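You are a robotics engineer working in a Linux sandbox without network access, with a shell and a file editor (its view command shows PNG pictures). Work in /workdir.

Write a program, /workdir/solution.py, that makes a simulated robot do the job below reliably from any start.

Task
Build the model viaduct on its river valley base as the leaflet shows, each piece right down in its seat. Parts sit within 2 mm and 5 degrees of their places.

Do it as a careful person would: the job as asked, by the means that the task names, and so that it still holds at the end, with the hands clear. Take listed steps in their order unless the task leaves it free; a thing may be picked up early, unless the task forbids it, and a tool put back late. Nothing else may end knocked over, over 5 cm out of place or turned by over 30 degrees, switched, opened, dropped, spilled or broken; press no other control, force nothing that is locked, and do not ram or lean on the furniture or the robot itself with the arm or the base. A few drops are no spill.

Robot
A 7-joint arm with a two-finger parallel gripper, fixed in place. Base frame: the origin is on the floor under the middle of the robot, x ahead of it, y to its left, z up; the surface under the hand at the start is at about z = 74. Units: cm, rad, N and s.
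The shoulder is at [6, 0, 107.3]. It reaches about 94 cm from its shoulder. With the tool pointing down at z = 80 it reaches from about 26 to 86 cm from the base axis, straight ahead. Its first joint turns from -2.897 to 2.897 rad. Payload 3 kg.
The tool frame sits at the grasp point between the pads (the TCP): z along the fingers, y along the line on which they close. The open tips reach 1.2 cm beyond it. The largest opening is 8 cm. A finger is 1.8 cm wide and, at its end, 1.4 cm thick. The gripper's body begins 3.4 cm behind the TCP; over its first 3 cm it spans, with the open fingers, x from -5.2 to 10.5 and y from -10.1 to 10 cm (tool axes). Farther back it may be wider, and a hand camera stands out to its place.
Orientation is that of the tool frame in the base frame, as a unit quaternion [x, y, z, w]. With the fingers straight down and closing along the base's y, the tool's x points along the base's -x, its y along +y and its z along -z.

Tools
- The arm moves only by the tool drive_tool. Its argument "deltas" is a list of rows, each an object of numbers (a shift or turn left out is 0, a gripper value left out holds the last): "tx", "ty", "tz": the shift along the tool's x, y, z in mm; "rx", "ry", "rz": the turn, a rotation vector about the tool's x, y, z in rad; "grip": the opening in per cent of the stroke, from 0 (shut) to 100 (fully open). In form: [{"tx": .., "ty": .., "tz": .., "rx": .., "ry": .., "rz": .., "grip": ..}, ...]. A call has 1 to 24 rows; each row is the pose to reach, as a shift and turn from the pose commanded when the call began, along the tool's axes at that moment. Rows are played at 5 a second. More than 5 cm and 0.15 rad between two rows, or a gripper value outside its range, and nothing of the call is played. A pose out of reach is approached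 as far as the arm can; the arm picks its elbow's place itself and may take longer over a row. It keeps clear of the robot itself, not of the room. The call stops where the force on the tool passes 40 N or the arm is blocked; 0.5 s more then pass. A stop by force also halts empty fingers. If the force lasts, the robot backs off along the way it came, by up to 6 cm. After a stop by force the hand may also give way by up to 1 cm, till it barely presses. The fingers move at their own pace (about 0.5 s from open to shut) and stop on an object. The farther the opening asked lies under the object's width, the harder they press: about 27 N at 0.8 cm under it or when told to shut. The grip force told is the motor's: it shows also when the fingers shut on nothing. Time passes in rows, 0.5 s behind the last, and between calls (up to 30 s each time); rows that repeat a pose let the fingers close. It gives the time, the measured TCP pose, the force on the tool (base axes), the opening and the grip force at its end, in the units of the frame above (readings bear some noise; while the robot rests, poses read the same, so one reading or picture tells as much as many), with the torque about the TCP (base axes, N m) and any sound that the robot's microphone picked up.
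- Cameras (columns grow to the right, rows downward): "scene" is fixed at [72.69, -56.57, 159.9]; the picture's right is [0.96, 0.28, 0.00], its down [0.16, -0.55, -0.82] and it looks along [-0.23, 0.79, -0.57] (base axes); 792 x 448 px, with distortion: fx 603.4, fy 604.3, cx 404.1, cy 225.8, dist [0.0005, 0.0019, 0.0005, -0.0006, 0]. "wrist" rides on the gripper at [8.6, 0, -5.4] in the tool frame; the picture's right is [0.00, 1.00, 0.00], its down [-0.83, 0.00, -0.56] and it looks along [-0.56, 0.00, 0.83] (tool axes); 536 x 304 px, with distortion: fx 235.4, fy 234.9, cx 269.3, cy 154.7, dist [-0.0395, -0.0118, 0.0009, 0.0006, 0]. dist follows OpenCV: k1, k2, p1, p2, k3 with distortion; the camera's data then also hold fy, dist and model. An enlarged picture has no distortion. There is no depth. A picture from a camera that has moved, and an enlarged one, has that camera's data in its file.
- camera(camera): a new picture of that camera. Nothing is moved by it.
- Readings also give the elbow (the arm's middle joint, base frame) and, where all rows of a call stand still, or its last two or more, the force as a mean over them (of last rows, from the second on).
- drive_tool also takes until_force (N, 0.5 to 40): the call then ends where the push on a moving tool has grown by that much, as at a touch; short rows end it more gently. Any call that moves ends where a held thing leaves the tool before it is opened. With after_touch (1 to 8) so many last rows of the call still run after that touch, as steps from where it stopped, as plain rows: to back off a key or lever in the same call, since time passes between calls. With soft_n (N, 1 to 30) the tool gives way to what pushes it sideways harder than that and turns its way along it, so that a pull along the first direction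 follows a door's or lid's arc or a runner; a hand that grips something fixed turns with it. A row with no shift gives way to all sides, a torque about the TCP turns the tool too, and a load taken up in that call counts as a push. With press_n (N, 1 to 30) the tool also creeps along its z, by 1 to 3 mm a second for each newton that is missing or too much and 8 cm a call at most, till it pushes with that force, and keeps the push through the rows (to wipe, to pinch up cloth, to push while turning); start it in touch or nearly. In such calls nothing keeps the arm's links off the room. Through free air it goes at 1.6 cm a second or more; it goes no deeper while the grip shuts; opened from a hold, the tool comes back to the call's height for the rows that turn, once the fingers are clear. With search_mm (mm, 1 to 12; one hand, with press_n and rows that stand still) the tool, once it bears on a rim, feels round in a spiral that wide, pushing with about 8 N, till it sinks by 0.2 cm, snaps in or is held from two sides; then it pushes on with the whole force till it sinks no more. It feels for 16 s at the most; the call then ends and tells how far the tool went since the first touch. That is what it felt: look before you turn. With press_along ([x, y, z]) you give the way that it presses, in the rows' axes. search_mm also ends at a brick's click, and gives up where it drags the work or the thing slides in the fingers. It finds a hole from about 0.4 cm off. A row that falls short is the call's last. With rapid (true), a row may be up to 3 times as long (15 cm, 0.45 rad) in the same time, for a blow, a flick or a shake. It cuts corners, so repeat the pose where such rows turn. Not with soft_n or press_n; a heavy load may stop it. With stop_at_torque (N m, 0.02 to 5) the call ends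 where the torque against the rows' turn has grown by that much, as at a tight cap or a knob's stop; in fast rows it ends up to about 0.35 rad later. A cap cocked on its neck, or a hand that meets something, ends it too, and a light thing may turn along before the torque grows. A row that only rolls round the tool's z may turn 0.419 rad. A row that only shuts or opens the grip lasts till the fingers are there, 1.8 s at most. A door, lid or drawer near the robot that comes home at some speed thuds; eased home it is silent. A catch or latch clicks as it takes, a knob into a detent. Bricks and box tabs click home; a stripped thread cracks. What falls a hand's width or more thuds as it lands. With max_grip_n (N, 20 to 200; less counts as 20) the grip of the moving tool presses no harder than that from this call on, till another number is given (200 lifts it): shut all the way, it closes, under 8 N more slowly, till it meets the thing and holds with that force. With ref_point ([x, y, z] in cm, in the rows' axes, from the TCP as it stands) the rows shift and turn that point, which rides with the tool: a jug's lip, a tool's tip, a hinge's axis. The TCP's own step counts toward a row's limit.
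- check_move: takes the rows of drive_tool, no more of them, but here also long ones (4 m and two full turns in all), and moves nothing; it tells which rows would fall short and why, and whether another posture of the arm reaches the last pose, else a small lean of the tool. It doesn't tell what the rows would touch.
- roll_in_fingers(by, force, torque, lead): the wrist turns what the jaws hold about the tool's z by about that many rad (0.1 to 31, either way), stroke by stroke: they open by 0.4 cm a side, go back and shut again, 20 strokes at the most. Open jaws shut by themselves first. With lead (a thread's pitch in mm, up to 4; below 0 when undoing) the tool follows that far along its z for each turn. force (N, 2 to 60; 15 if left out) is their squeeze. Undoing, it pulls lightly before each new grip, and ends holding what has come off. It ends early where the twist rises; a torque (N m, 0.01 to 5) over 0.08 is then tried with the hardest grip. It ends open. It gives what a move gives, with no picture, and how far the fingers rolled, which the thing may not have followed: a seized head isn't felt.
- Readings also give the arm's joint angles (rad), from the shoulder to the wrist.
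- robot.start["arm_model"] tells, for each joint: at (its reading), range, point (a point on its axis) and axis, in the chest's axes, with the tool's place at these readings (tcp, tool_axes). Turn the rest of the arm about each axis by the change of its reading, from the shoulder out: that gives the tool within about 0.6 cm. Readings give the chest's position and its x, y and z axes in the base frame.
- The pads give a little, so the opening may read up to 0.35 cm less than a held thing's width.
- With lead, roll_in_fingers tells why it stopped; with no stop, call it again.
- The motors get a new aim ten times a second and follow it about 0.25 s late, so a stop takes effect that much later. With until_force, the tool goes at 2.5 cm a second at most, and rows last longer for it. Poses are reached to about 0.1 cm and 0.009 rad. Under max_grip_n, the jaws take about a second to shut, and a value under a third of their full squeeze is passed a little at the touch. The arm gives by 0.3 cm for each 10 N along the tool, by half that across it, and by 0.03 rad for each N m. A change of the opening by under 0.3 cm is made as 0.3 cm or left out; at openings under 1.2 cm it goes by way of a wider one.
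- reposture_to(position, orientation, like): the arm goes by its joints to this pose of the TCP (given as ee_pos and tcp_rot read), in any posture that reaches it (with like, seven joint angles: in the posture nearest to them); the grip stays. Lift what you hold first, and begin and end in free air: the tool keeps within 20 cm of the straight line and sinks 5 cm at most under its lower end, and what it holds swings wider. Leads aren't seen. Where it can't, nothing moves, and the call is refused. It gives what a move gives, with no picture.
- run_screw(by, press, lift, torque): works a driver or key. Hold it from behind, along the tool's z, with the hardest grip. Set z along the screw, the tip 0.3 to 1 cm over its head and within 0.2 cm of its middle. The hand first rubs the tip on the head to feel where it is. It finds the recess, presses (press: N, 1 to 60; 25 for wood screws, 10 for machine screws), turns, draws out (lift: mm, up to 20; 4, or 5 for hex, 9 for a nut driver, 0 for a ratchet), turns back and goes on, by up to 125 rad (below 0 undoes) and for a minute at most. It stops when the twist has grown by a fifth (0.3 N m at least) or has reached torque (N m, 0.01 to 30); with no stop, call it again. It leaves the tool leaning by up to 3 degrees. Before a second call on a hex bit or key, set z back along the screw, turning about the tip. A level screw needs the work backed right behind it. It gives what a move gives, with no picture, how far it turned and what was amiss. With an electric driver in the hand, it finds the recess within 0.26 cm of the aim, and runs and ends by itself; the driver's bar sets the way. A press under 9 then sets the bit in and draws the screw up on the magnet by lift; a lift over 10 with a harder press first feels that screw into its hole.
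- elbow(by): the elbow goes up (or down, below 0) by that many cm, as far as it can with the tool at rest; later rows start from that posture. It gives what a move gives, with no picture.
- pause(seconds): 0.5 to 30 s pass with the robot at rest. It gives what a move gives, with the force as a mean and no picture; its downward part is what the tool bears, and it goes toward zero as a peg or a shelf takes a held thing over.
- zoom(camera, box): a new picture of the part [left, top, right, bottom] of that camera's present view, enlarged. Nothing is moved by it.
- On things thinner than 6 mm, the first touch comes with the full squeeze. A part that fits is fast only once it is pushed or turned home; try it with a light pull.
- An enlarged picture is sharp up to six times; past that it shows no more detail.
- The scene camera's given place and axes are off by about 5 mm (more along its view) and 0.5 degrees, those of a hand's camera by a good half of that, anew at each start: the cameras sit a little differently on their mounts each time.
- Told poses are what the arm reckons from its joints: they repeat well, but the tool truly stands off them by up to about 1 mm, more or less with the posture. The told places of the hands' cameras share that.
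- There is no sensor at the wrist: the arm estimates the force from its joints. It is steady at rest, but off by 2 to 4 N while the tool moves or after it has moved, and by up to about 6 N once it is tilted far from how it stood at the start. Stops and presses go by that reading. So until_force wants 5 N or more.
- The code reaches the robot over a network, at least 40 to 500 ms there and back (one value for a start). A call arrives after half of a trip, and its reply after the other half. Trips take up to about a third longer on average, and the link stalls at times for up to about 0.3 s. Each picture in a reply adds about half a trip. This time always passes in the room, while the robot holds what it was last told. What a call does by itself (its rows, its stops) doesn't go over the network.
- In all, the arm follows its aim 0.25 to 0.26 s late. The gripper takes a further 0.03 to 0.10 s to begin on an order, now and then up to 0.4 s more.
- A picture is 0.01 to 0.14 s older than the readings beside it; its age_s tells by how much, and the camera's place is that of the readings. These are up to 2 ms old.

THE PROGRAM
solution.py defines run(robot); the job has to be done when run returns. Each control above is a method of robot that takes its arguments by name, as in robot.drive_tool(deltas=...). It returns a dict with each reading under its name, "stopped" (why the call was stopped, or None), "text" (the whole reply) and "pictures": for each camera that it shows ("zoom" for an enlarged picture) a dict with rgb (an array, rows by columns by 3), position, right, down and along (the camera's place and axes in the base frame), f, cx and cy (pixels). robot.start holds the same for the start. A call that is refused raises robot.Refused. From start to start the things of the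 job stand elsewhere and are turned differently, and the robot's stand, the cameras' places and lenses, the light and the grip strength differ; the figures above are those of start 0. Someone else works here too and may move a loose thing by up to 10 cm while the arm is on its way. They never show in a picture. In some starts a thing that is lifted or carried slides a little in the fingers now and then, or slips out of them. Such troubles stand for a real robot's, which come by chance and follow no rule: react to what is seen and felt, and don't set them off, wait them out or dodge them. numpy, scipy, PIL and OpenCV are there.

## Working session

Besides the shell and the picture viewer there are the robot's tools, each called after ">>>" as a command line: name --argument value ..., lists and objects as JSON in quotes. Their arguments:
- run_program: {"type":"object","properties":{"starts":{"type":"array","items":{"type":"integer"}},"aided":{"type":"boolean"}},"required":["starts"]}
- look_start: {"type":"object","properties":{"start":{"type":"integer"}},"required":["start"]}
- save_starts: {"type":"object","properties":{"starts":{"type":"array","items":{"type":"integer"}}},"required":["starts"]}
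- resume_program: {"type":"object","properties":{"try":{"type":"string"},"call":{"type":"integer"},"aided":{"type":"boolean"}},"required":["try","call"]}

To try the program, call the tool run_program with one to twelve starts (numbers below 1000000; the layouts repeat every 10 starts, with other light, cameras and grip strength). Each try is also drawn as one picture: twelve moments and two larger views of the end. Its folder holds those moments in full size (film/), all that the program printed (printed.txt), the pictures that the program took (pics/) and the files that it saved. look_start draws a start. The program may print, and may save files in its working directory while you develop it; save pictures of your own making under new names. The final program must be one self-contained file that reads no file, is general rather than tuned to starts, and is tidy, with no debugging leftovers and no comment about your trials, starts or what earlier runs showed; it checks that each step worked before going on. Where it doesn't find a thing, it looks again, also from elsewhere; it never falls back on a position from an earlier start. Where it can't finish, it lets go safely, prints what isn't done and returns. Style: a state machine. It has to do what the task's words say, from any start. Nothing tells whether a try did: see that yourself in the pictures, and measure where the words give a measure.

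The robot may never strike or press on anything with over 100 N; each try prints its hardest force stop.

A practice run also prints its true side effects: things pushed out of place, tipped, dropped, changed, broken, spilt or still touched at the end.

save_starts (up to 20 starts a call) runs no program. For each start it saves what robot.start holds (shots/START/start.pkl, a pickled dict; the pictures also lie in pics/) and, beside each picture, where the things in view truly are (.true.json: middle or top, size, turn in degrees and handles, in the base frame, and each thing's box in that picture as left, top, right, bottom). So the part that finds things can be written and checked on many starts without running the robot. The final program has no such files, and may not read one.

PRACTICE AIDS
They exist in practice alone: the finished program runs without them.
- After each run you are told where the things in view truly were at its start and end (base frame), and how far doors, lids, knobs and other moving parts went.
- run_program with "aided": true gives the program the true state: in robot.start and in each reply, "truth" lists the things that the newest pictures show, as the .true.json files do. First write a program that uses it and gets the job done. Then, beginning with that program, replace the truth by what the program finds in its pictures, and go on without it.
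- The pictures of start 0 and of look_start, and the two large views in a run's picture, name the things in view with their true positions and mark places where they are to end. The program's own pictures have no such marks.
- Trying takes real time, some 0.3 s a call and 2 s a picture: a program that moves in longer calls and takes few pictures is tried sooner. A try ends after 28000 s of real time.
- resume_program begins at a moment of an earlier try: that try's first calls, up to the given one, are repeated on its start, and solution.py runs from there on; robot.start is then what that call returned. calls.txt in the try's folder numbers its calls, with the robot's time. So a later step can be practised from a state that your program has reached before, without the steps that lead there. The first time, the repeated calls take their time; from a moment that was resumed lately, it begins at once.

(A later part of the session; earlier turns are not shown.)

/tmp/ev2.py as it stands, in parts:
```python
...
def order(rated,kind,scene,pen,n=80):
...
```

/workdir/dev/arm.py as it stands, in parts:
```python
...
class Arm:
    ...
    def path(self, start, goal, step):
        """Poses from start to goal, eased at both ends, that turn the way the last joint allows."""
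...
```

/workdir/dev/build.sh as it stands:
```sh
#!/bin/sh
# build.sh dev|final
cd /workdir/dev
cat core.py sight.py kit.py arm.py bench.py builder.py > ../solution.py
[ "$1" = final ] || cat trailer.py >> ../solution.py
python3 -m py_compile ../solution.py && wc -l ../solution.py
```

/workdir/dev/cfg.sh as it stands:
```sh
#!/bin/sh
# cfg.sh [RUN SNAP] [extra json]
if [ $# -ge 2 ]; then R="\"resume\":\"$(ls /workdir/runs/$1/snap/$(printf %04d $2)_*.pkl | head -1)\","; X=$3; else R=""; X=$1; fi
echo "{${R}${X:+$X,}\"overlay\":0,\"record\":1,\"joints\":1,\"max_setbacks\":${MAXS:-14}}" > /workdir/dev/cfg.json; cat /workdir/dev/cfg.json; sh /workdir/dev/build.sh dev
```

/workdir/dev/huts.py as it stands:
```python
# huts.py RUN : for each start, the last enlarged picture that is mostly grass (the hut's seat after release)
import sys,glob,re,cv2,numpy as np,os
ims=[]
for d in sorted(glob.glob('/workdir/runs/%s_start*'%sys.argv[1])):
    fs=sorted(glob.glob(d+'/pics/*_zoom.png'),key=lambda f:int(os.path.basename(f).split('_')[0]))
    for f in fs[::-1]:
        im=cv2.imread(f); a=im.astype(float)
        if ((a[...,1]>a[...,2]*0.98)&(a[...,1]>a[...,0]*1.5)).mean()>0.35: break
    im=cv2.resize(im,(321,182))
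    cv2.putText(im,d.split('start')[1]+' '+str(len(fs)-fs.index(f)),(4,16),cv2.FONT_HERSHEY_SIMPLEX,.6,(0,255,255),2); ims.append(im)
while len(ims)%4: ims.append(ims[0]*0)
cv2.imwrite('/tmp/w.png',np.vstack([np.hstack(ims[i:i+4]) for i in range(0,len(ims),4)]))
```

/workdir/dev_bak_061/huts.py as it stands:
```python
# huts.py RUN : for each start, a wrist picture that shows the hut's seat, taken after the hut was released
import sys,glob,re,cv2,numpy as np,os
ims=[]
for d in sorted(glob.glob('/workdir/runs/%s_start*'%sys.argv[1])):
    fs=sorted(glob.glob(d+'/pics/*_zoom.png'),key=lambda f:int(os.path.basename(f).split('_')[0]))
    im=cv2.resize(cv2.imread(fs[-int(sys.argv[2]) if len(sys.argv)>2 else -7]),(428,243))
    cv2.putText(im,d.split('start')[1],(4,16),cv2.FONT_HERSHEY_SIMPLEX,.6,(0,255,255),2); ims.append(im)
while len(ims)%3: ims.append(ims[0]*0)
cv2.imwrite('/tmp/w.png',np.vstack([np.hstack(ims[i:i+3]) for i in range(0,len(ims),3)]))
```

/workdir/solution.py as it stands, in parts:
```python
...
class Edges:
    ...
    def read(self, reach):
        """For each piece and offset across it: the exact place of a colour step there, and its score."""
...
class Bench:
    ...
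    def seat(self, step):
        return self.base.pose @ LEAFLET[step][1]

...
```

>>> resume_program --try "062_start164" --call 131

```text
start 164: the program ran to its end; ended at 398 s after 51 calls; force stops 0; side effects: none; picture: runs/066_start164/film.png
truly, at the start (base frame, cm): river valley base middle [45.0, 59.3, 76.2], turned -50.0 degrees; pier footing middle [52.2, 21.7, 76.1], turned -36.0 degrees; viaduct pier middle [59.9, 28.9, 77.6], turned -36.0 degrees; viaduct abutment middle [65.2, 37.4, 81.9], turned -36.0 degrees; pier footing middle [57.3, 18.1, 76.1], turned -36.0 degrees; viaduct pier middle [66.4, 24.2, 77.6], turned -36.0 degrees; viaduct abutment middle [72.6, 32.0, 81.9], turned -36.0 degrees; viaduct arch middle [0.8, 75.9, 77.9], turned -63.0 degrees; viaduct arch middle [10.1, 80.6, 77.9], turned -63.0 degrees; viaduct arch middle [19.3, 85.4, 77.9], turned -63.0 degrees; ballasted track middle [28.1, 43.9, 75.2], turned -49.0 degrees; brick parapet middle [22.8, 57.8, 76.0], turned -49.0 degrees; brick parapet middle [32.0, 47.3, 76.0], turned -49.0 degrees; brick parapet middle [41.2, 36.7, 76.0], turned -49.0 degrees; brick parapet middle [25.5, 60.2, 76.0], turned -49.0 degrees; brick parapet middle [34.7, 49.6, 76.0], turned -49.0 degrees
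truly, at the end (base frame, cm): river valley base middle [45.0, 59.3, 76.2], turned -50.0 degrees; pier footing middle [43.1, 64.8, 76.9], turned -50.0 degrees; viaduct pier middle [43.1, 64.8, 80.6], turned -50.0 degrees; viaduct abutment middle [35.5, 73.9, 84.9], turned 130.0 degrees; pier footing middle [50.0, 56.5, 76.9], turned -50.0 degrees; viaduct pier middle [50.0, 56.5, 80.6], turned -50.0 degrees; viaduct abutment middle [57.7, 47.4, 84.9], turned -50.0 degrees; viaduct arch middle [0.8, 75.9, 77.9], turned -63.0 degrees; viaduct arch middle [10.1, 80.6, 77.9], turned -63.0 degrees; viaduct arch middle [19.3, 85.4, 77.9], turned -63.0 degrees; ballasted track middle [28.1, 43.9, 75.2], turned -49.0 degrees; brick parapet middle [22.8, 57.8, 76.0], turned -49.0 degrees; brick parapet middle [32.0, 47.3, 76.0], turned -49.0 degrees; brick parapet middle [41.2, 36.7, 76.0], turned -49.0 degrees; brick parapet middle [25.5, 60.2, 76.0], turned -49.0 degrees; brick parapet middle [34.7, 49.6, 76.0], turned -49.0 degrees
built 6 calls 681 clock 397 real 187
```

```bash
cd /workdir && python3 - <<'E'
p='dev/core.py'; s=open(p).read()
if not s.startswith('"""'):
    open(p,'w').write('''"""Builds the model viaduct in the leaflet's order.

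Solid models of the pieces are fitted to the hand camera's pictures, both to find the pieces and to steer each one
into its seat. `Builder` is the state machine; `Bench` plans the grips and `Arm` makes the moves.
"""
'''+s)
E
sh dev/cfg.sh >/dev/null; sh dev/build.sh final && awk 'length>120' solution.py | wc -l && cp solution.py old/final_067.py && diff old/final_062.py solution.py; tail -5 solution.py
```

```text
2178 ../solution.py
0
0a1,5
> """Builds the model viaduct in the leaflet's order.
> 
> Solid models of the pieces are fitted to the hand camera's pictures, both to find the pieces and to steer each one
> into its seat. `Builder` is the state machine; `Bench` plans the grips and `Arm` makes the moves.
> """
1045c1050,1051
<         """How far points are from the wrist and the forearm, taken to run straight to the shoulder."""
---
>         """How far points are from the forearm, taken to run straight to the shoulder, and from its end at the wrist,
>         which stands out to the left."""
1047,1049c1053,1057
<         along = unit(self.shoulder - wrist)
<         nearest = wrist + np.outer(((points - wrist) @ along).clip(0), along)
<         return np.linalg.norm(points - nearest, axis=1).min() - 7.0
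---
>         along, points, rooms = unit(self.shoulder - wrist), points - wrist, []
>         for axis, length, radius in ((along, np.inf, 7.0), (unit(np.cross(tool[:3, 2], along)), 9.0, 5.3)):
>             nearest = np.outer((points @ axis).clip(0, length), axis)
>             rooms.append(np.linalg.norm(points - nearest, axis=1).min() - radius)
>         return min(rooms)
        return None


def run(robot):
    Builder(robot).run()
```

>>> run_program --starts '[170,171,172,173,174,175,176,177,178,179]'

```text
start 170: the program ran to its end; ended at 663 s after 365 calls; force stops 0; side effects: none; picture: runs/067_start170/film.png
truly, at the start (base frame, cm): river valley base middle [45.3, 58.7, 76.2], turned -52.0 degrees; pier footing middle [53.0, 22.7, 76.1], turned -39.0 degrees; viaduct pier middle [61.0, 29.5, 77.6], turned -39.0 degrees; viaduct abutment middle [66.6, 37.8, 81.9], turned -39.0 degrees; pier footing middle [57.8, 18.8, 76.1], turned -39.0 degrees; viaduct pier middle [67.2, 24.5, 77.6], turned -39.0 degrees; viaduct abutment middle [73.8, 32.0, 81.9], turned -39.0 degrees; viaduct arch middle [4.5, 73.5, 77.9], turned -59.0 degrees; viaduct arch middle [13.5, 78.8, 77.9], turned -59.0 degrees; viaduct arch middle [22.4, 84.1, 77.9], turned -59.0 degrees; ballasted track middle [29.0, 43.1, 75.2], turned -45.0 degrees; brick parapet middle [22.8, 56.7, 76.0], turned -45.0 degrees; brick parapet middle [32.7, 46.8, 76.0], turned -45.0 degrees; brick parapet middle [42.6, 36.9, 76.0], turned -45.0 degrees; brick parapet middle [25.3, 59.3, 76.0], turned -45.0 degrees; brick parapet middle [35.2, 49.4, 76.0], turned -45.0 degrees
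truly, at the end (base frame, cm): river valley base middle [45.3, 58.7, 76.2], turned -52.0 degrees; pier footing middle [43.5, 64.1, 76.9], turned -51.0 degrees; viaduct pier middle [43.5, 64.1, 80.6], turned -51.0 degrees; viaduct abutment middle [36.1, 73.5, 84.9], turned 128.0 degrees; pier footing middle [50.2, 55.7, 76.9], turned -52.0 degrees; viaduct pier middle [50.2, 55.7, 80.6], turned -52.0 degrees; viaduct abutment middle [57.6, 46.3, 84.9], turned -52.0 degrees; viaduct arch middle [40.2, 68.4, 86.4], turned -52.0 degrees; viaduct arch middle [53.6, 51.4, 86.4], turned -52.0 degrees; viaduct arch middle [46.9, 59.9, 86.4], turned -52.0 degrees; ballasted track middle [46.9, 59.8, 90.3], turned -52.0 degrees; brick parapet middle [42.0, 69.8, 90.5], turned -51.0 degrees; brick parapet middle [48.8, 61.3, 90.5], turned -52.0 degrees; brick parapet middle [51.9, 50.0, 90.5], turned -52.0 degrees; brick parapet middle [55.5, 52.8, 90.5], turned -51.0 degrees; brick parapet middle [38.4, 66.9, 90.5], turned -52.0 degrees
The viaduct is built.

start 171: the program ran to its end; ended at 698 s after 411 calls; force stops 0; side effects: none; picture: runs/067_start171/film.png
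truly, at the start (base frame, cm): river valley base middle [44.2, 58.6, 76.2], turned -50.0 degrees; pier footing middle [51.0, 24.0, 76.1], turned -44.0 degrees; viaduct pier middle [59.6, 30.0, 77.6], turned -44.0 degrees; viaduct abutment middle [66.0, 37.8, 81.9], turned -44.0 degrees; pier footing middle [55.5, 19.7, 76.1], turned -44.0 degrees; viaduct pier middle [65.4, 24.5, 77.6], turned -44.0 degrees; viaduct abutment middle [72.6, 31.4, 81.9], turned -44.0 degrees; viaduct arch middle [5.2, 72.2, 77.9], turned -54.0 degrees; viaduct arch middle [13.6, 78.4, 77.9], turned -54.0 degrees; viaduct arch middle [22.0, 84.6, 77.9], turned -54.0 degrees; ballasted track middle [29.5, 41.9, 75.2], turned -45.0 degrees; brick parapet middle [23.2, 55.5, 76.0], turned -45.0 degrees; brick parapet middle [33.1, 45.6, 76.0], turned -45.0 degrees; brick parapet middle [43.0, 35.7, 76.0], turned -45.0 degrees; brick parapet middle [25.8, 58.0, 76.0], turned -45.0 degrees; brick parapet middle [35.7, 48.1, 76.0], turned -45.0 degrees
truly, at the end (base frame, cm): river valley base middle [44.2, 58.6, 76.2], turned -50.0 degrees; pier footing middle [42.3, 64.0, 76.9], turned -50.0 degrees; viaduct pier middle [42.3, 64.0, 80.6], turned -50.0 degrees; viaduct abutment middle [34.6, 73.2, 84.9], turned 130.0 degrees; pier footing middle [49.2, 55.7, 76.9], turned -50.0 degrees; viaduct pier middle [49.2, 55.7, 80.6], turned -50.0 degrees; viaduct abutment middle [56.8, 46.6, 84.9], turned -50.0 degrees; viaduct arch middle [38.8, 68.2, 86.4], turned -50.0 degrees; viaduct arch middle [52.7, 51.5, 86.4], turned -50.0 degrees; viaduct arch middle [45.7, 59.8, 86.4], turned -50.0 degrees; ballasted track middle [45.7, 59.8, 90.3], turned -50.0 degrees; brick parapet middle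 [40.5, 69.6, 90.5], turned -50.0 degrees; brick parapet middle [47.5, 61.3, 90.5], turned -50.0 degrees; brick parapet middle [50.9, 50.1, 90.5], turned 130.0 degrees; brick parapet middle [54.4, 53.0, 90.5], turned -50.0 degrees; brick parapet middle [37.1, 66.7, 90.5], turned -50.0 degrees
After 0 pieces: the pier footing slipped out.
After 0 pieces: the pier footing is not where it was.
The viaduct is built.

start 172: the program ran to its end; ended at 626 s after 373 calls; force stops 0; side effects: none; picture: runs/067_start172/film.png
truly, at the start (base frame, cm): river valley base middle [44.6, 60.1, 76.2], turned -41.0 degrees; pier footing middle [50.1, 22.7, 76.1], turned -42.0 degrees; viaduct pier middle [58.5, 28.9, 77.6], turned -42.0 degrees; viaduct abutment middle [64.6, 36.9, 81.9], turned -42.0 degrees; pier footing middle [54.7, 18.5, 76.1], turned -42.0 degrees; viaduct pier middle [64.4, 23.5, 77.6], turned -42.0 degrees; viaduct abutment middle [71.4, 30.7, 81.9], turned -42.0 degrees; viaduct arch middle [6.4, 68.5, 77.9], turned -40.0 degrees; viaduct arch middle [13.1, 76.4, 77.9], turned -40.0 degrees; viaduct arch middle [19.9, 84.4, 77.9], turned -40.0 degrees; ballasted track middle [29.4, 42.0, 75.2], turned -39.0 degrees; brick parapet middle [21.7, 54.9, 76.0], turned -39.0 degrees; brick parapet middle [32.6, 46.1, 76.0], turned -39.0 degrees; brick parapet middle [43.5, 37.3, 76.0], turned -39.0 degrees; brick parapet middle [24.0, 57.7, 76.0], turned -39.0 degrees; brick parapet middle [34.9, 48.9, 76.0], turned -39.0 degrees
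truly, at the end (base frame, cm): river valley base middle [44.6, 60.1, 76.2], turned -41.0 degrees; pier footing middle [41.8, 65.1, 76.9], turned -41.0 degrees; viaduct pier middle [41.8, 65.1, 80.6], turned -41.0 degrees; viaduct abutment middle [32.8, 72.9, 84.9], turned 139.0 degrees; pier footing middle [50.0, 58.0, 76.9], turned -41.0 degrees; viaduct pier middle [50.0, 58.0, 80.6], turned -41.0 degrees; viaduct abutment middle [58.9, 50.2, 84.9], turned -41.0 degrees; viaduct arch middle [37.8, 68.6, 86.4], turned -41.0 degrees; viaduct arch middle [54.1, 54.5, 86.4], turned 139.0 degrees; viaduct arch middle [45.9, 61.5, 86.4], turned -41.0 degrees; ballasted track middle [45.9, 61.6, 90.3], turned -41.0 degrees; brick parapet middle [39.3, 70.3, 90.5], turned -41.0 degrees; brick parapet middle [47.5, 63.3, 90.5], turned -41.0 degrees; brick parapet middle [52.6, 52.7, 90.5], turned -41.0 degrees; brick parapet middle [55.6, 56.2, 90.5], turned 139.0 degrees; brick parapet middle [36.3, 66.8, 90.5], turned -41.0 degrees
The viaduct is built.

start 173: the program ran to its end; ended at 657 s after 366 calls; force stops 0; side effects: none; picture: runs/067_start173/film.png
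truly, at the start (base frame, cm): river valley base middle [44.4, 58.6, 76.2], turned -47.0 degrees; pier footing middle [52.0, 26.1, 76.1], turned -48.0 degrees; viaduct pier middle [61.0, 31.5, 77.6], turned -48.0 degrees; viaduct abutment middle [67.9, 38.7, 81.9], turned -48.0 degrees; pier footing middle [56.1, 21.5, 76.1], turned -48.0 degrees; viaduct pier middle [66.3, 25.5, 77.6], turned -48.0 degrees; viaduct abutment middle [74.1, 31.9, 81.9], turned -48.0 degrees; viaduct arch middle [4.7, 70.9, 77.9], turned -48.0 degrees; viaduct arch middle [12.4, 77.9, 77.9], turned -48.0 degrees; viaduct arch middle [20.1, 84.9, 77.9], turned -48.0 degrees; ballasted track middle [29.3, 43.7, 75.2], turned -46.0 degrees; brick parapet middle [23.4, 57.5, 76.0], turned -46.0 degrees; brick parapet middle [33.1, 47.3, 76.0], turned -46.0 degrees; brick parapet middle [42.8, 37.2, 76.0], turned -46.0 degrees; brick parapet middle [26.1, 59.9, 76.0], turned -46.0 degrees; brick parapet middle [35.7, 49.8, 76.0], turned -46.0 degrees
truly, at the end (base frame, cm): river valley base middle [44.4, 58.6, 76.2], turned -47.0 degrees; pier footing middle [42.3, 63.9, 76.9], turned -47.0 degrees; viaduct pier middle [42.3, 63.9, 80.6], turned -47.0 degrees; viaduct abutment middle [34.2, 72.7, 84.9], turned 133.0 degrees; pier footing middle [49.6, 56.0, 76.9], turned -47.0 degrees; viaduct pier middle [49.6, 56.0, 80.6], turned -47.0 degrees; viaduct abutment middle [57.7, 47.2, 84.9], turned -47.0 degrees; viaduct arch middle [38.7, 67.9, 86.4], turned -47.0 degrees; viaduct arch middle [53.3, 52.0, 86.4], turned -47.0 degrees; viaduct arch middle [46.0, 60.0, 86.4], turned -47.0 degrees; ballasted track middle [46.0, 59.9, 90.3], turned -47.0 degrees; brick parapet middle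 [40.4, 69.5, 90.5], turned -47.0 degrees; brick parapet middle [47.7, 61.5, 90.5], turned -47.0 degrees; brick parapet middle [51.6, 50.4, 90.5], turned -47.0 degrees; brick parapet middle [55.0, 53.5, 90.5], turned -47.0 degrees; brick parapet middle [37.0, 66.3, 90.5], turned -47.0 degrees
The viaduct is built.

start 174: the program ran to its end; ended at 698 s after 382 calls; force stops 0; side effects: none; picture: runs/067_start174/film.png
truly, at the start (base frame, cm): river valley base middle [45.0, 59.3, 76.2], turned -50.0 degrees; pier footing middle [52.2, 21.7, 76.1], turned -36.0 degrees; viaduct pier middle [59.9, 28.9, 77.6], turned -36.0 degrees; viaduct abutment middle [65.2, 37.4, 81.9], turned -36.0 degrees; pier footing middle [57.3, 18.1, 76.1], turned -36.0 degrees; viaduct pier middle [66.4, 24.2, 77.6], turned -36.0 degrees; viaduct abutment middle [72.6, 32.0, 81.9], turned -36.0 degrees; viaduct arch middle [0.8, 75.9, 77.9], turned -63.0 degrees; viaduct arch middle [10.1, 80.6, 77.9], turned -63.0 degrees; viaduct arch middle [19.3, 85.4, 77.9], turned -63.0 degrees; ballasted track middle [28.1, 43.9, 75.2], turned -49.0 degrees; brick parapet middle [22.8, 57.8, 76.0], turned -49.0 degrees; brick parapet middle [32.0, 47.3, 76.0], turned -49.0 degrees; brick parapet middle [41.2, 36.7, 76.0], turned -49.0 degrees; brick parapet middle [25.5, 60.2, 76.0], turned -49.0 degrees; brick parapet middle [34.7, 49.6, 76.0], turned -49.0 degrees
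truly, at the end (base frame, cm): river valley base middle [45.0, 59.4, 76.2], turned -50.0 degrees; pier footing middle [43.1, 64.8, 76.9], turned -50.0 degrees; viaduct pier middle [43.1, 64.8, 80.6], turned -50.0 degrees; viaduct abutment middle [35.4, 73.9, 84.9], turned 130.0 degrees; pier footing middle [50.1, 56.5, 76.9], turned -50.0 degrees; viaduct pier middle [50.1, 56.5, 80.6], turned -50.0 degrees; viaduct abutment middle [57.7, 47.3, 84.9], turned -50.0 degrees; viaduct arch middle [39.6, 68.9, 86.4], turned -50.0 degrees; viaduct arch middle [53.5, 52.3, 86.4], turned -50.0 degrees; viaduct arch middle [46.6, 60.6, 86.4], turned -50.0 degrees; ballasted track middle [46.6, 60.6, 90.3], turned -50.0 degrees; brick parapet middle [41.4, 70.4, 90.5], turned -50.0 degrees; brick parapet middle [48.3, 62.1, 90.5], turned -50.0 degrees; brick parapet middle [51.8, 50.8, 90.5], turned -50.0 degrees; brick parapet middle [55.3, 53.8, 90.5], turned -50.0 degrees; brick parapet middle [37.9, 67.5, 90.5], turned -50.0 degrees
After 16 pieces: the hut is not where it was.
The viaduct is built.

start 175: the program ran to its end; ended at 761 s after 452 calls; force stops 0; side effects: none; picture: runs/067_start175/film.png
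truly, at the start (base frame, cm): river valley base middle [45.1, 57.9, 76.2], turned -40.0 degrees; pier footing middle [51.9, 25.2, 76.1], turned -46.0 degrees; viaduct pier middle [60.7, 31.0, 77.6], turned -46.0 degrees; viaduct abutment middle [67.3, 38.5, 81.9], turned -46.0 degrees; pier footing middle [56.2, 20.8, 76.1], turned -46.0 degrees; viaduct pier middle [66.2, 25.3, 77.6], turned -46.0 degrees; viaduct abutment middle [73.7, 32.0, 81.9], turned -46.0 degrees; viaduct arch middle [7.0, 73.6, 77.9], turned -54.0 degrees; viaduct arch middle [15.3, 79.7, 77.9], turned -54.0 degrees; viaduct arch middle [23.7, 85.9, 77.9], turned -54.0 degrees; ballasted track middle [28.0, 43.3, 75.2], turned -46.0 degrees; brick parapet middle [21.9, 57.0, 76.0], turned -46.0 degrees; brick parapet middle [31.7, 47.0, 76.0], turned -46.0 degrees; brick parapet middle [41.5, 37.0, 76.0], turned -46.0 degrees; brick parapet middle [24.5, 59.5, 76.0], turned -46.0 degrees; brick parapet middle [34.3, 49.5, 76.0], turned -46.0 degrees
truly, at the end (base frame, cm): river valley base middle [45.1, 57.9, 76.2], turned -40.0 degrees; pier footing middle [42.2, 62.9, 76.9], turned -40.0 degrees; viaduct pier middle [42.2, 62.9, 80.6], turned -40.0 degrees; viaduct abutment middle [33.0, 70.5, 84.9], turned 140.0 degrees; pier footing middle [50.5, 56.0, 76.9], turned -40.0 degrees; viaduct pier middle [50.5, 56.0, 80.6], turned -40.0 degrees; viaduct abutment middle [59.7, 48.4, 84.9], turned -40.0 degrees; viaduct arch middle [38.1, 66.4, 86.4], turned -40.0 degrees; viaduct arch middle [46.4, 59.5, 86.4], turned -40.0 degrees; viaduct arch middle [54.7, 52.5, 86.4], turned 140.0 degrees; ballasted track middle [46.3, 59.5, 90.3], turned -40.0 degrees; brick parapet middle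 [39.5, 68.2, 90.5], turned -40.0 degrees; brick parapet middle [47.8, 61.2, 90.5], turned -40.0 degrees; brick parapet middle [44.9, 57.7, 90.5], turned -40.0 degrees; brick parapet middle [56.2, 54.3, 90.5], turned 140.0 degrees; brick parapet middle [36.6, 64.6, 90.5], turned -40.0 degrees
After 4 pieces: the abutment does not go down into its seat.
After 10 pieces: the parapet is not seated.
After 16 pieces: the hut is not where it was.
The viaduct is built.

start 176: the program ran to its end; ended at 621 s after 380 calls; force stops 0; side effects: none; picture: runs/067_start176/film.png
truly, at the start (base frame, cm): river valley base middle [44.6, 59.4, 76.2], turned -41.0 degrees; pier footing middle [49.9, 24.9, 76.1], turned -47.0 degrees; viaduct pier middle [58.8, 30.4, 77.6], turned -47.0 degrees; viaduct abutment middle [65.6, 37.8, 81.9], turned -47.0 degrees; pier footing middle [54.1, 20.3, 76.1], turned -47.0 degrees; viaduct pier middle [64.3, 24.5, 77.6], turned -47.0 degrees; viaduct abutment middle [71.9, 31.1, 81.9], turned -47.0 degrees; viaduct arch middle [6.7, 72.3, 77.9], turned -50.0 degrees; viaduct arch middle [14.6, 79.0, 77.9], turned -50.0 degrees; viaduct arch middle [22.6, 85.8, 77.9], turned -50.0 degrees; ballasted track middle [29.0, 43.1, 75.2], turned -45.0 degrees; brick parapet middle [22.8, 56.7, 76.0], turned -45.0 degrees; brick parapet middle [32.7, 46.8, 76.0], turned -45.0 degrees; brick parapet middle [42.6, 36.9, 76.0], turned -45.0 degrees; brick parapet middle [25.3, 59.3, 76.0], turned -45.0 degrees; brick parapet middle [35.2, 49.4, 76.0], turned -45.0 degrees
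truly, at the end (base frame, cm): river valley base middle [44.6, 59.5, 76.2], turned -41.0 degrees; pier footing middle [41.9, 64.5, 76.9], turned -41.0 degrees; viaduct pier middle [41.9, 64.5, 80.6], turned -41.0 degrees; viaduct abutment middle [33.0, 72.4, 84.9], turned 139.0 degrees; pier footing middle [50.0, 57.4, 76.9], turned -41.0 degrees; viaduct pier middle [50.0, 57.4, 80.6], turned -41.0 degrees; viaduct abutment middle [58.9, 49.5, 84.9], turned -41.0 degrees; viaduct arch middle [37.9, 68.1, 86.4], turned -41.0 degrees; viaduct arch middle [46.0, 60.9, 86.4], turned -41.0 degrees; viaduct arch middle [54.1, 53.8, 86.4], turned 139.0 degrees; ballasted track middle [46.0, 60.9, 90.3], turned -41.0 degrees; brick parapet middle [39.4, 69.8, 90.5], turned -41.0 degrees; brick parapet middle [47.5, 62.7, 90.5], turned -41.0 degrees; brick parapet middle [44.5, 59.2, 90.5], turned -41.0 degrees; brick parapet middle [55.6, 55.5, 90.5], turned 139.0 degrees; brick parapet middle [36.4, 66.4, 90.5], turned -41.0 degrees
The viaduct is built.

start 177: the program ran to its end; ended at 602 s after 378 calls; force stops 0; side effects: none; picture: runs/067_start177/film.png
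truly, at the start (base frame, cm): river valley base middle [45.9, 58.3, 76.2], turned -40.0 degrees; pier footing middle [52.1, 25.2, 76.1], turned -45.0 degrees; viaduct pier middle [60.8, 31.1, 77.6], turned -45.0 degrees; viaduct abutment middle [67.3, 38.7, 81.9], turned -45.0 degrees; pier footing middle [56.5, 20.9, 76.1], turned -45.0 degrees; viaduct pier middle [66.5, 25.5, 77.6], turned -45.0 degrees; viaduct abutment middle [73.8, 32.2, 81.9], turned -45.0 degrees; viaduct arch middle [7.5, 69.0, 77.9], turned -47.0 degrees; viaduct arch middle [15.1, 76.1, 77.9], turned -47.0 degrees; viaduct arch middle [22.7, 83.2, 77.9], turned -47.0 degrees; ballasted track middle [29.9, 41.8, 75.2], turned -44.0 degrees; brick parapet middle [23.4, 55.2, 76.0], turned -44.0 degrees; brick parapet middle [33.5, 45.5, 76.0], turned -44.0 degrees; brick parapet middle [43.6, 35.8, 76.0], turned -44.0 degrees; brick parapet middle [25.9, 57.8, 76.0], turned -44.0 degrees; brick parapet middle [36.0, 48.1, 76.0], turned -44.0 degrees
truly, at the end (base frame, cm): river valley base middle [45.9, 58.3, 76.2], turned -40.0 degrees; pier footing middle [43.0, 63.3, 76.9], turned -40.0 degrees; viaduct pier middle [43.1, 63.3, 80.6], turned -40.0 degrees; viaduct abutment middle [33.9, 70.9, 84.9], turned 140.0 degrees; pier footing middle [51.3, 56.4, 76.9], turned -40.0 degrees; viaduct pier middle [51.4, 56.4, 80.6], turned -40.0 degrees; viaduct abutment middle [60.5, 48.8, 84.9], turned -40.0 degrees; viaduct arch middle [38.9, 66.7, 86.4], turned -40.0 degrees; viaduct arch middle [55.5, 52.9, 86.4], turned 140.0 degrees; viaduct arch middle [47.2, 59.8, 86.4], turned -39.0 degrees; ballasted track middle [47.2, 59.8, 90.3], turned -40.0 degrees; brick parapet middle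 [40.4, 68.5, 90.5], turned -39.0 degrees; brick parapet middle [48.7, 61.6, 90.5], turned -39.0 degrees; brick parapet middle [54.1, 51.1, 90.5], turned -40.0 degrees; brick parapet middle [57.0, 54.7, 90.5], turned 140.0 degrees; brick parapet middle [37.5, 65.0, 90.5], turned -40.0 degrees
The viaduct is built.

start 178: the program ran to its end; ended at 789 s after 432 calls; force stops 0; side effects: none; picture: runs/067_start178/film.png
truly, at the start (base frame, cm): river valley base middle [44.8, 58.1, 76.2], turned -43.0 degrees; pier footing middle [51.8, 24.3, 76.1], turned -44.0 degrees; viaduct pier middle [60.3, 30.4, 77.6], turned -44.0 degrees; viaduct abutment middle [66.7, 38.1, 81.9], turned -44.0 degrees; pier footing middle [56.3, 20.0, 76.1], turned -44.0 degrees; viaduct pier middle [66.1, 24.8, 77.6], turned -44.0 degrees; viaduct abutment middle [73.3, 31.8, 81.9], turned -44.0 degrees; viaduct arch middle [4.8, 70.7, 77.9], turned -50.0 degrees; viaduct arch middle [12.8, 77.4, 77.9], turned -50.0 degrees; viaduct arch middle [20.8, 84.1, 77.9], turned -50.0 degrees; ballasted track middle [28.9, 44.8, 75.2], turned -45.0 degrees; brick parapet middle [22.6, 58.3, 76.0], turned -45.0 degrees; brick parapet middle [32.6, 48.5, 76.0], turned -45.0 degrees; brick parapet middle [42.6, 38.6, 76.0], turned -45.0 degrees; brick parapet middle [25.1, 60.8, 76.0], turned -45.0 degrees; brick parapet middle [35.1, 51.0, 76.0], turned -45.0 degrees
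truly, at the end (base frame, cm): river valley base middle [44.8, 58.1, 76.2], turned -43.0 degrees; pier footing middle [42.2, 63.3, 76.9], turned -43.0 degrees; viaduct pier middle [42.3, 63.3, 80.6], turned -43.0 degrees; viaduct abutment middle [33.5, 71.3, 84.9], turned 137.0 degrees; pier footing middle [50.2, 55.9, 76.9], turned -43.0 degrees; viaduct pier middle [50.2, 55.9, 80.6], turned -43.0 degrees; viaduct abutment middle [58.9, 47.8, 84.9], turned -43.0 degrees; viaduct arch middle [38.3, 66.9, 86.4], turned -43.0 degrees; viaduct arch middle [54.2, 52.2, 86.4], turned -43.0 degrees; viaduct arch middle [46.2, 59.6, 86.4], turned -43.0 degrees; ballasted track middle [46.2, 59.5, 90.3], turned -43.0 degrees; brick parapet middle [55.8, 53.9, 90.5], turned -43.0 degrees; brick parapet middle [39.9, 68.6, 90.5], turned -42.0 degrees; brick parapet middle [52.6, 50.5, 90.5], turned -43.0 degrees; brick parapet middle [47.8, 61.3, 90.5], turned -43.0 degrees; brick parapet middle [36.8, 65.2, 90.5], turned -43.0 degrees
After 8 pieces: no arch can be taken.
After 16 pieces: the hut slipped out.
The viaduct is built.

start 179: the program ran to its end; ended at 596 s after 380 calls; force stops 0; side effects: none; picture: runs/067_start179/film.png
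truly, at the start (base frame, cm): river valley base middle [42.9, 57.8, 76.2], turned -44.0 degrees; pier footing middle [52.4, 25.2, 76.1], turned -43.0 degrees; viaduct pier middle [60.8, 31.4, 77.6], turned -43.0 degrees; viaduct abutment middle [67.0, 39.3, 81.9], turned -43.0 degrees; pier footing middle [56.9, 21.0, 76.1], turned -43.0 degrees; viaduct pier middle [66.7, 26.0, 77.6], turned -43.0 degrees; viaduct abutment middle [73.8, 33.1, 81.9], turned -43.0 degrees; viaduct arch middle [6.6, 71.8, 77.9], turned -53.0 degrees; viaduct arch middle [14.9, 78.1, 77.9], turned -53.0 degrees; viaduct arch middle [23.1, 84.4, 77.9], turned -53.0 degrees; ballasted track middle [29.0, 43.1, 75.2], turned -45.0 degrees; brick parapet middle [22.8, 56.7, 76.0], turned -45.0 degrees; brick parapet middle [32.7, 46.8, 76.0], turned -45.0 degrees; brick parapet middle [42.6, 36.9, 76.0], turned -45.0 degrees; brick parapet middle [25.3, 59.3, 76.0], turned -45.0 degrees; brick parapet middle [35.2, 49.4, 76.0], turned -45.0 degrees
truly, at the end (base frame, cm): river valley base middle [42.9, 57.8, 76.2], turned -44.0 degrees; pier footing middle [40.4, 63.0, 76.9], turned -44.0 degrees; viaduct pier middle [40.4, 63.0, 80.6], turned -44.0 degrees; viaduct abutment middle [31.8, 71.2, 84.9], turned 136.0 degrees; pier footing middle [48.2, 55.5, 76.9], turned -44.0 degrees; viaduct pier middle [48.2, 55.5, 80.6], turned -44.0 degrees; viaduct abutment middle [56.7, 47.3, 84.9], turned -44.0 degrees; viaduct arch middle [36.5, 66.7, 86.4], turned -44.0 degrees; viaduct arch middle [44.3, 59.2, 86.4], turned -44.0 degrees; viaduct arch middle [52.1, 51.7, 86.4], turned -44.0 degrees; ballasted track middle [44.2, 59.3, 90.3], turned -44.0 degrees; brick parapet middle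 [53.7, 53.4, 90.5], turned -44.0 degrees; brick parapet middle [38.1, 68.4, 90.5], turned -44.0 degrees; brick parapet middle [42.7, 57.5, 90.5], turned -44.0 degrees; brick parapet middle [45.9, 60.9, 90.5], turned -44.0 degrees; brick parapet middle [34.9, 65.1, 90.5], turned -44.0 degrees
The viaduct is built.
```

```bash
cd /workdir && python3 dev/huts.py 067 && cp /tmp/w.png /tmp/huts.png && python3 - <<'E'
import numpy as np
# true end places as reported: base (x,y), then the other pieces' (x,y) in list order
D={170:"45.3 58.7 43.5 64.1 43.5 64.1 36.1 73.5 50.2 55.7 50.2 55.7 57.6 46.3 40.2 68.4 53.6 51.4 46.9 59.9 46.9 59.8 42.0 69.8 48.8 61.3 51.9 50.0 55.5 52.8 38.4 66.9",
171:"44.2 58.6 42.3 64.0 42.3 64.0 34.6 73.2 49.2 55.7 49.2 55.7 56.8 46.6 38.8 68.2 52.7 51.5 45.7 59.8 45.7 59.8 40.5 69.6 47.5 61.3 50.9 50.1 54.4 53.0 37.1 66.7",
172:"44.6 60.1 41.8 65.1 41.8 65.1 32.8 72.9 50.0 58.0 50.0 58.0 58.9 50.2 37.8 68.6 54.1 54.5 45.9 61.5 45.9 61.6 39.3 70.3 47.5 63.3 52.6 52.7 55.6 56.2 36.3 66.8",
173:"44.4 58.6 42.3 63.9 42.3 63.9 34.2 72.7 49.6 56.0 49.6 56.0 57.7 47.2 38.7 67.9 53.3 52.0 46.0 60.0 46.0 59.9 40.4 69.5 47.7 61.5 51.6 50.4 55.0 53.5 37.0 66.3",
174:"45.0 59.4 43.1 64.8 43.1 64.8 35.4 73.9 50.1 56.5 50.1 56.5 57.7 47.3 39.6 68.9 53.5 52.3 46.6 60.6 46.6 60.6 41.4 70.4 48.3 62.1 51.8 50.8 55.3 53.8 37.9 67.5",
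175:"45.1 57.9 42.2 62.9 42.2 62.9 33.0 70.5 50.5 56.0 50.5 56.0 59.7 48.4 38.1 66.4 46.4 59.5 54.7 52.5 46.3 59.5 39.5 68.2 47.8 61.2 44.9 57.7 56.2 54.3 36.6 64.6",
176:"44.6 59.5 41.9 64.5 41.9 64.5 33.0 72.4 50.0 57.4 50.0 57.4 58.9 49.5 37.9 68.1 46.0 60.9 54.1 53.8 46.0 60.9 39.4 69.8 47.5 62.7 44.5 59.2 55.6 55.5 36.4 66.4",
177:"45.9 58.3 43.0 63.3 43.1 63.3 33.9 70.9 51.3 56.4 51.4 56.4 60.5 48.8 38.9 66.7 55.5 52.9 47.2 59.8 47.2 59.8 40.4 68.5 48.7 61.6 54.1 51.1 57.0 54.7 37.5 65.0",
178:"44.8 58.1 42.2 63.3 42.3 63.3 33.5 71.3 50.2 55.9 50.2 55.9 58.9 47.8 38.3 66.9 54.2 52.2 46.2 59.6 46.2 59.5 55.8 53.9 39.9 68.6 52.6 50.5 47.8 61.3 36.8 65.2",
179:"42.9 57.8 40.4 63.0 40.4 63.0 31.8 71.2 48.2 55.5 48.2 55.5 56.7 47.3 36.5 66.7 44.3 59.2 52.1 51.7 44.2 59.3 53.7 53.4 38.1 68.4 42.7 57.5 45.9 60.9 34.9 65.1"}
seats=np.array([(s*5.4,2) for s in(-1,1)]+[(s*17.3,2) for s in(-1,1)]+[(b*10.8,y) for b in(-1,0,1) for y in(2,4.3,-0.3)])
for k,v in D.items():
    p=np.array(v.split(),float).reshape(-1,2); d=p[1:]-p[0]; best=None
    for a in np.radians(np.arange(-55,-37,0.02)):
        q=d@np.array([[np.cos(a),-np.sin(a)],[np.sin(a),np.cos(a)]]); e=np.linalg.norm(q[:,None]-seats,axis=2).min(1)
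        if best is None or (e**2).sum()<best[0]: best=((e**2).sum(),np.degrees(a),e.max())
    print(k,'yaw %.1f worst offset %.2f cm'%best[1:])
import cv2,glob,os
rows=[]
for d in sorted(glob.glob('/workdir/runs/067_start*')):
    fs=sorted(glob.glob(d+'/pics/*_zoom.png'),key=lambda f:int(os.path.basename(f).split('_')[0]))
    im=cv2.resize(cv2.imread(fs[-2]),(321,182)); cv2.putText(im,d[-3:],(4,16),0,.6,(0,255,255),2); rows.append(im)
rows+= [rows[0]*0]*2
cv2.imwrite('/tmp/par.png',np.vstack([np.hstack(rows[i:i+4]) for i in (0,4,8)]))
E
```

```text
170 yaw -51.7 worst offset 0.16 cm
171 yaw -50.2 worst offset 0.10 cm
172 yaw -41.0 worst offset 0.17 cm
173 yaw -47.5 worst offset 0.14 cm
174 yaw -50.1 worst offset 0.16 cm
175 yaw -39.7 worst offset 0.10 cm
176 yaw -41.6 worst offset 0.12 cm
177 yaw -39.8 worst offset 0.11 cm
178 yaw -42.9 worst offset 0.16 cm
179 yaw -43.9 worst offset 0.10 cm
```

View /tmp/huts.png

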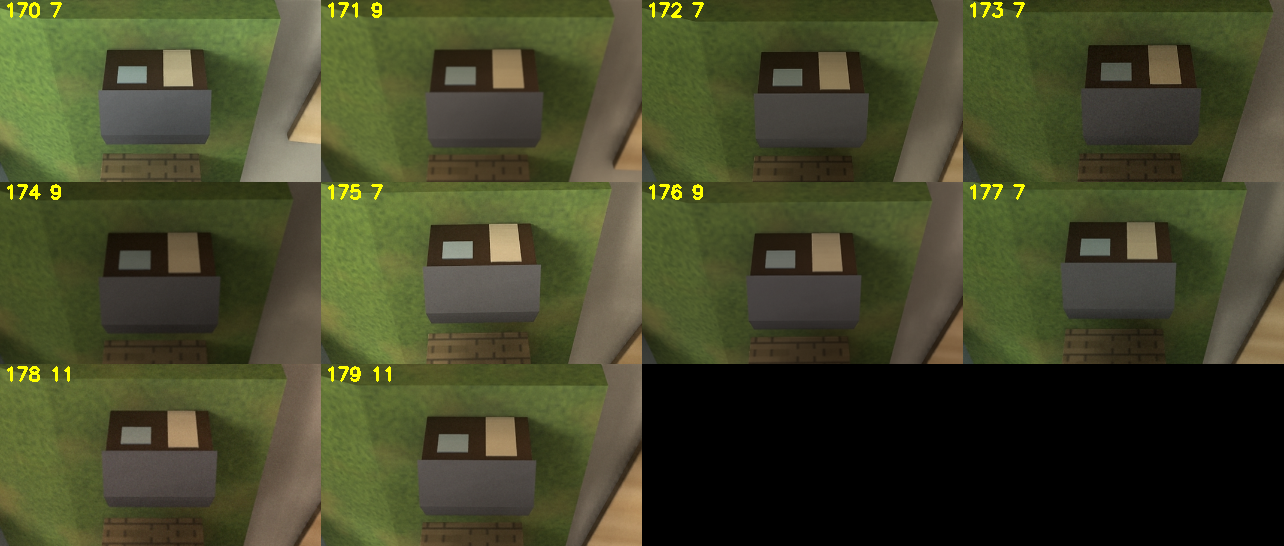

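View /tmp/par.png

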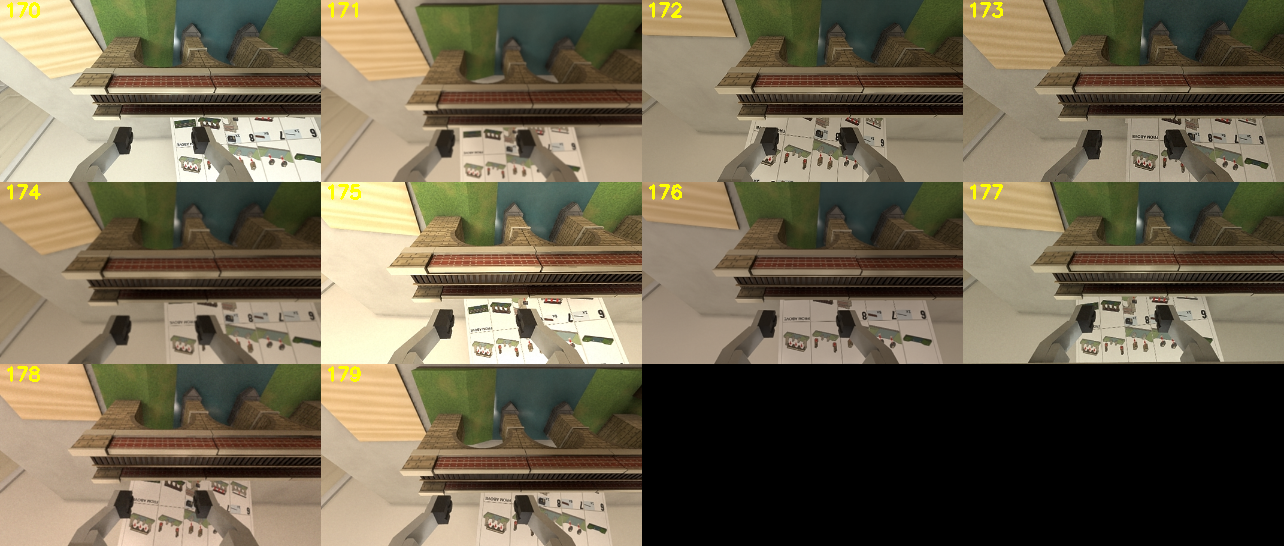

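```bash
cd /workdir && cmp solution.py runs/067_start178/solution.py && cmp solution.py old/final_067.py && echo "solution.py is the tested file"; python3 - <<'E'
import cv2,numpy as np
a=cv2.imread('runs/067_start171/film.png')[:200]; b=cv2.imread('runs/067_start178/film.png')[:600]
cv2.imwrite('/tmp/w.png',np.vstack([a,b]))
E
```

```text
solution.py is the tested file
```

View /tmp/w.png

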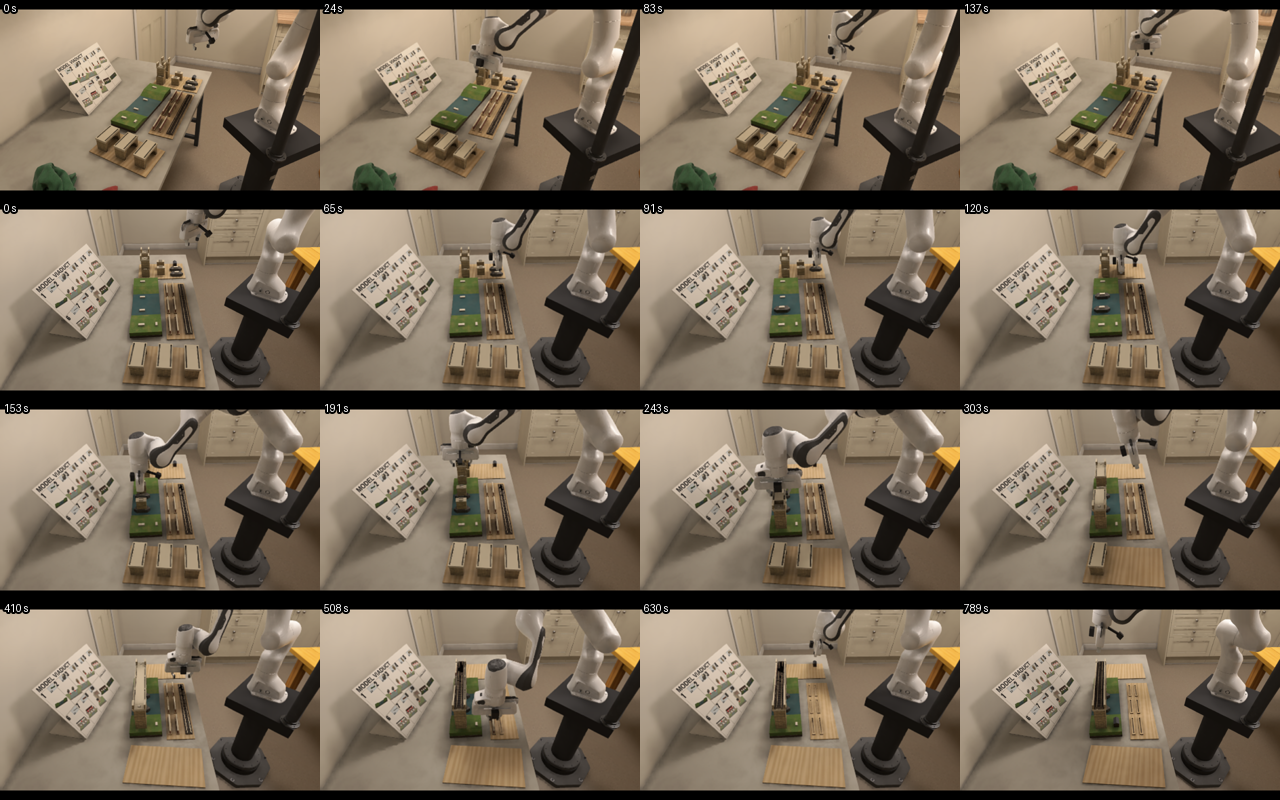

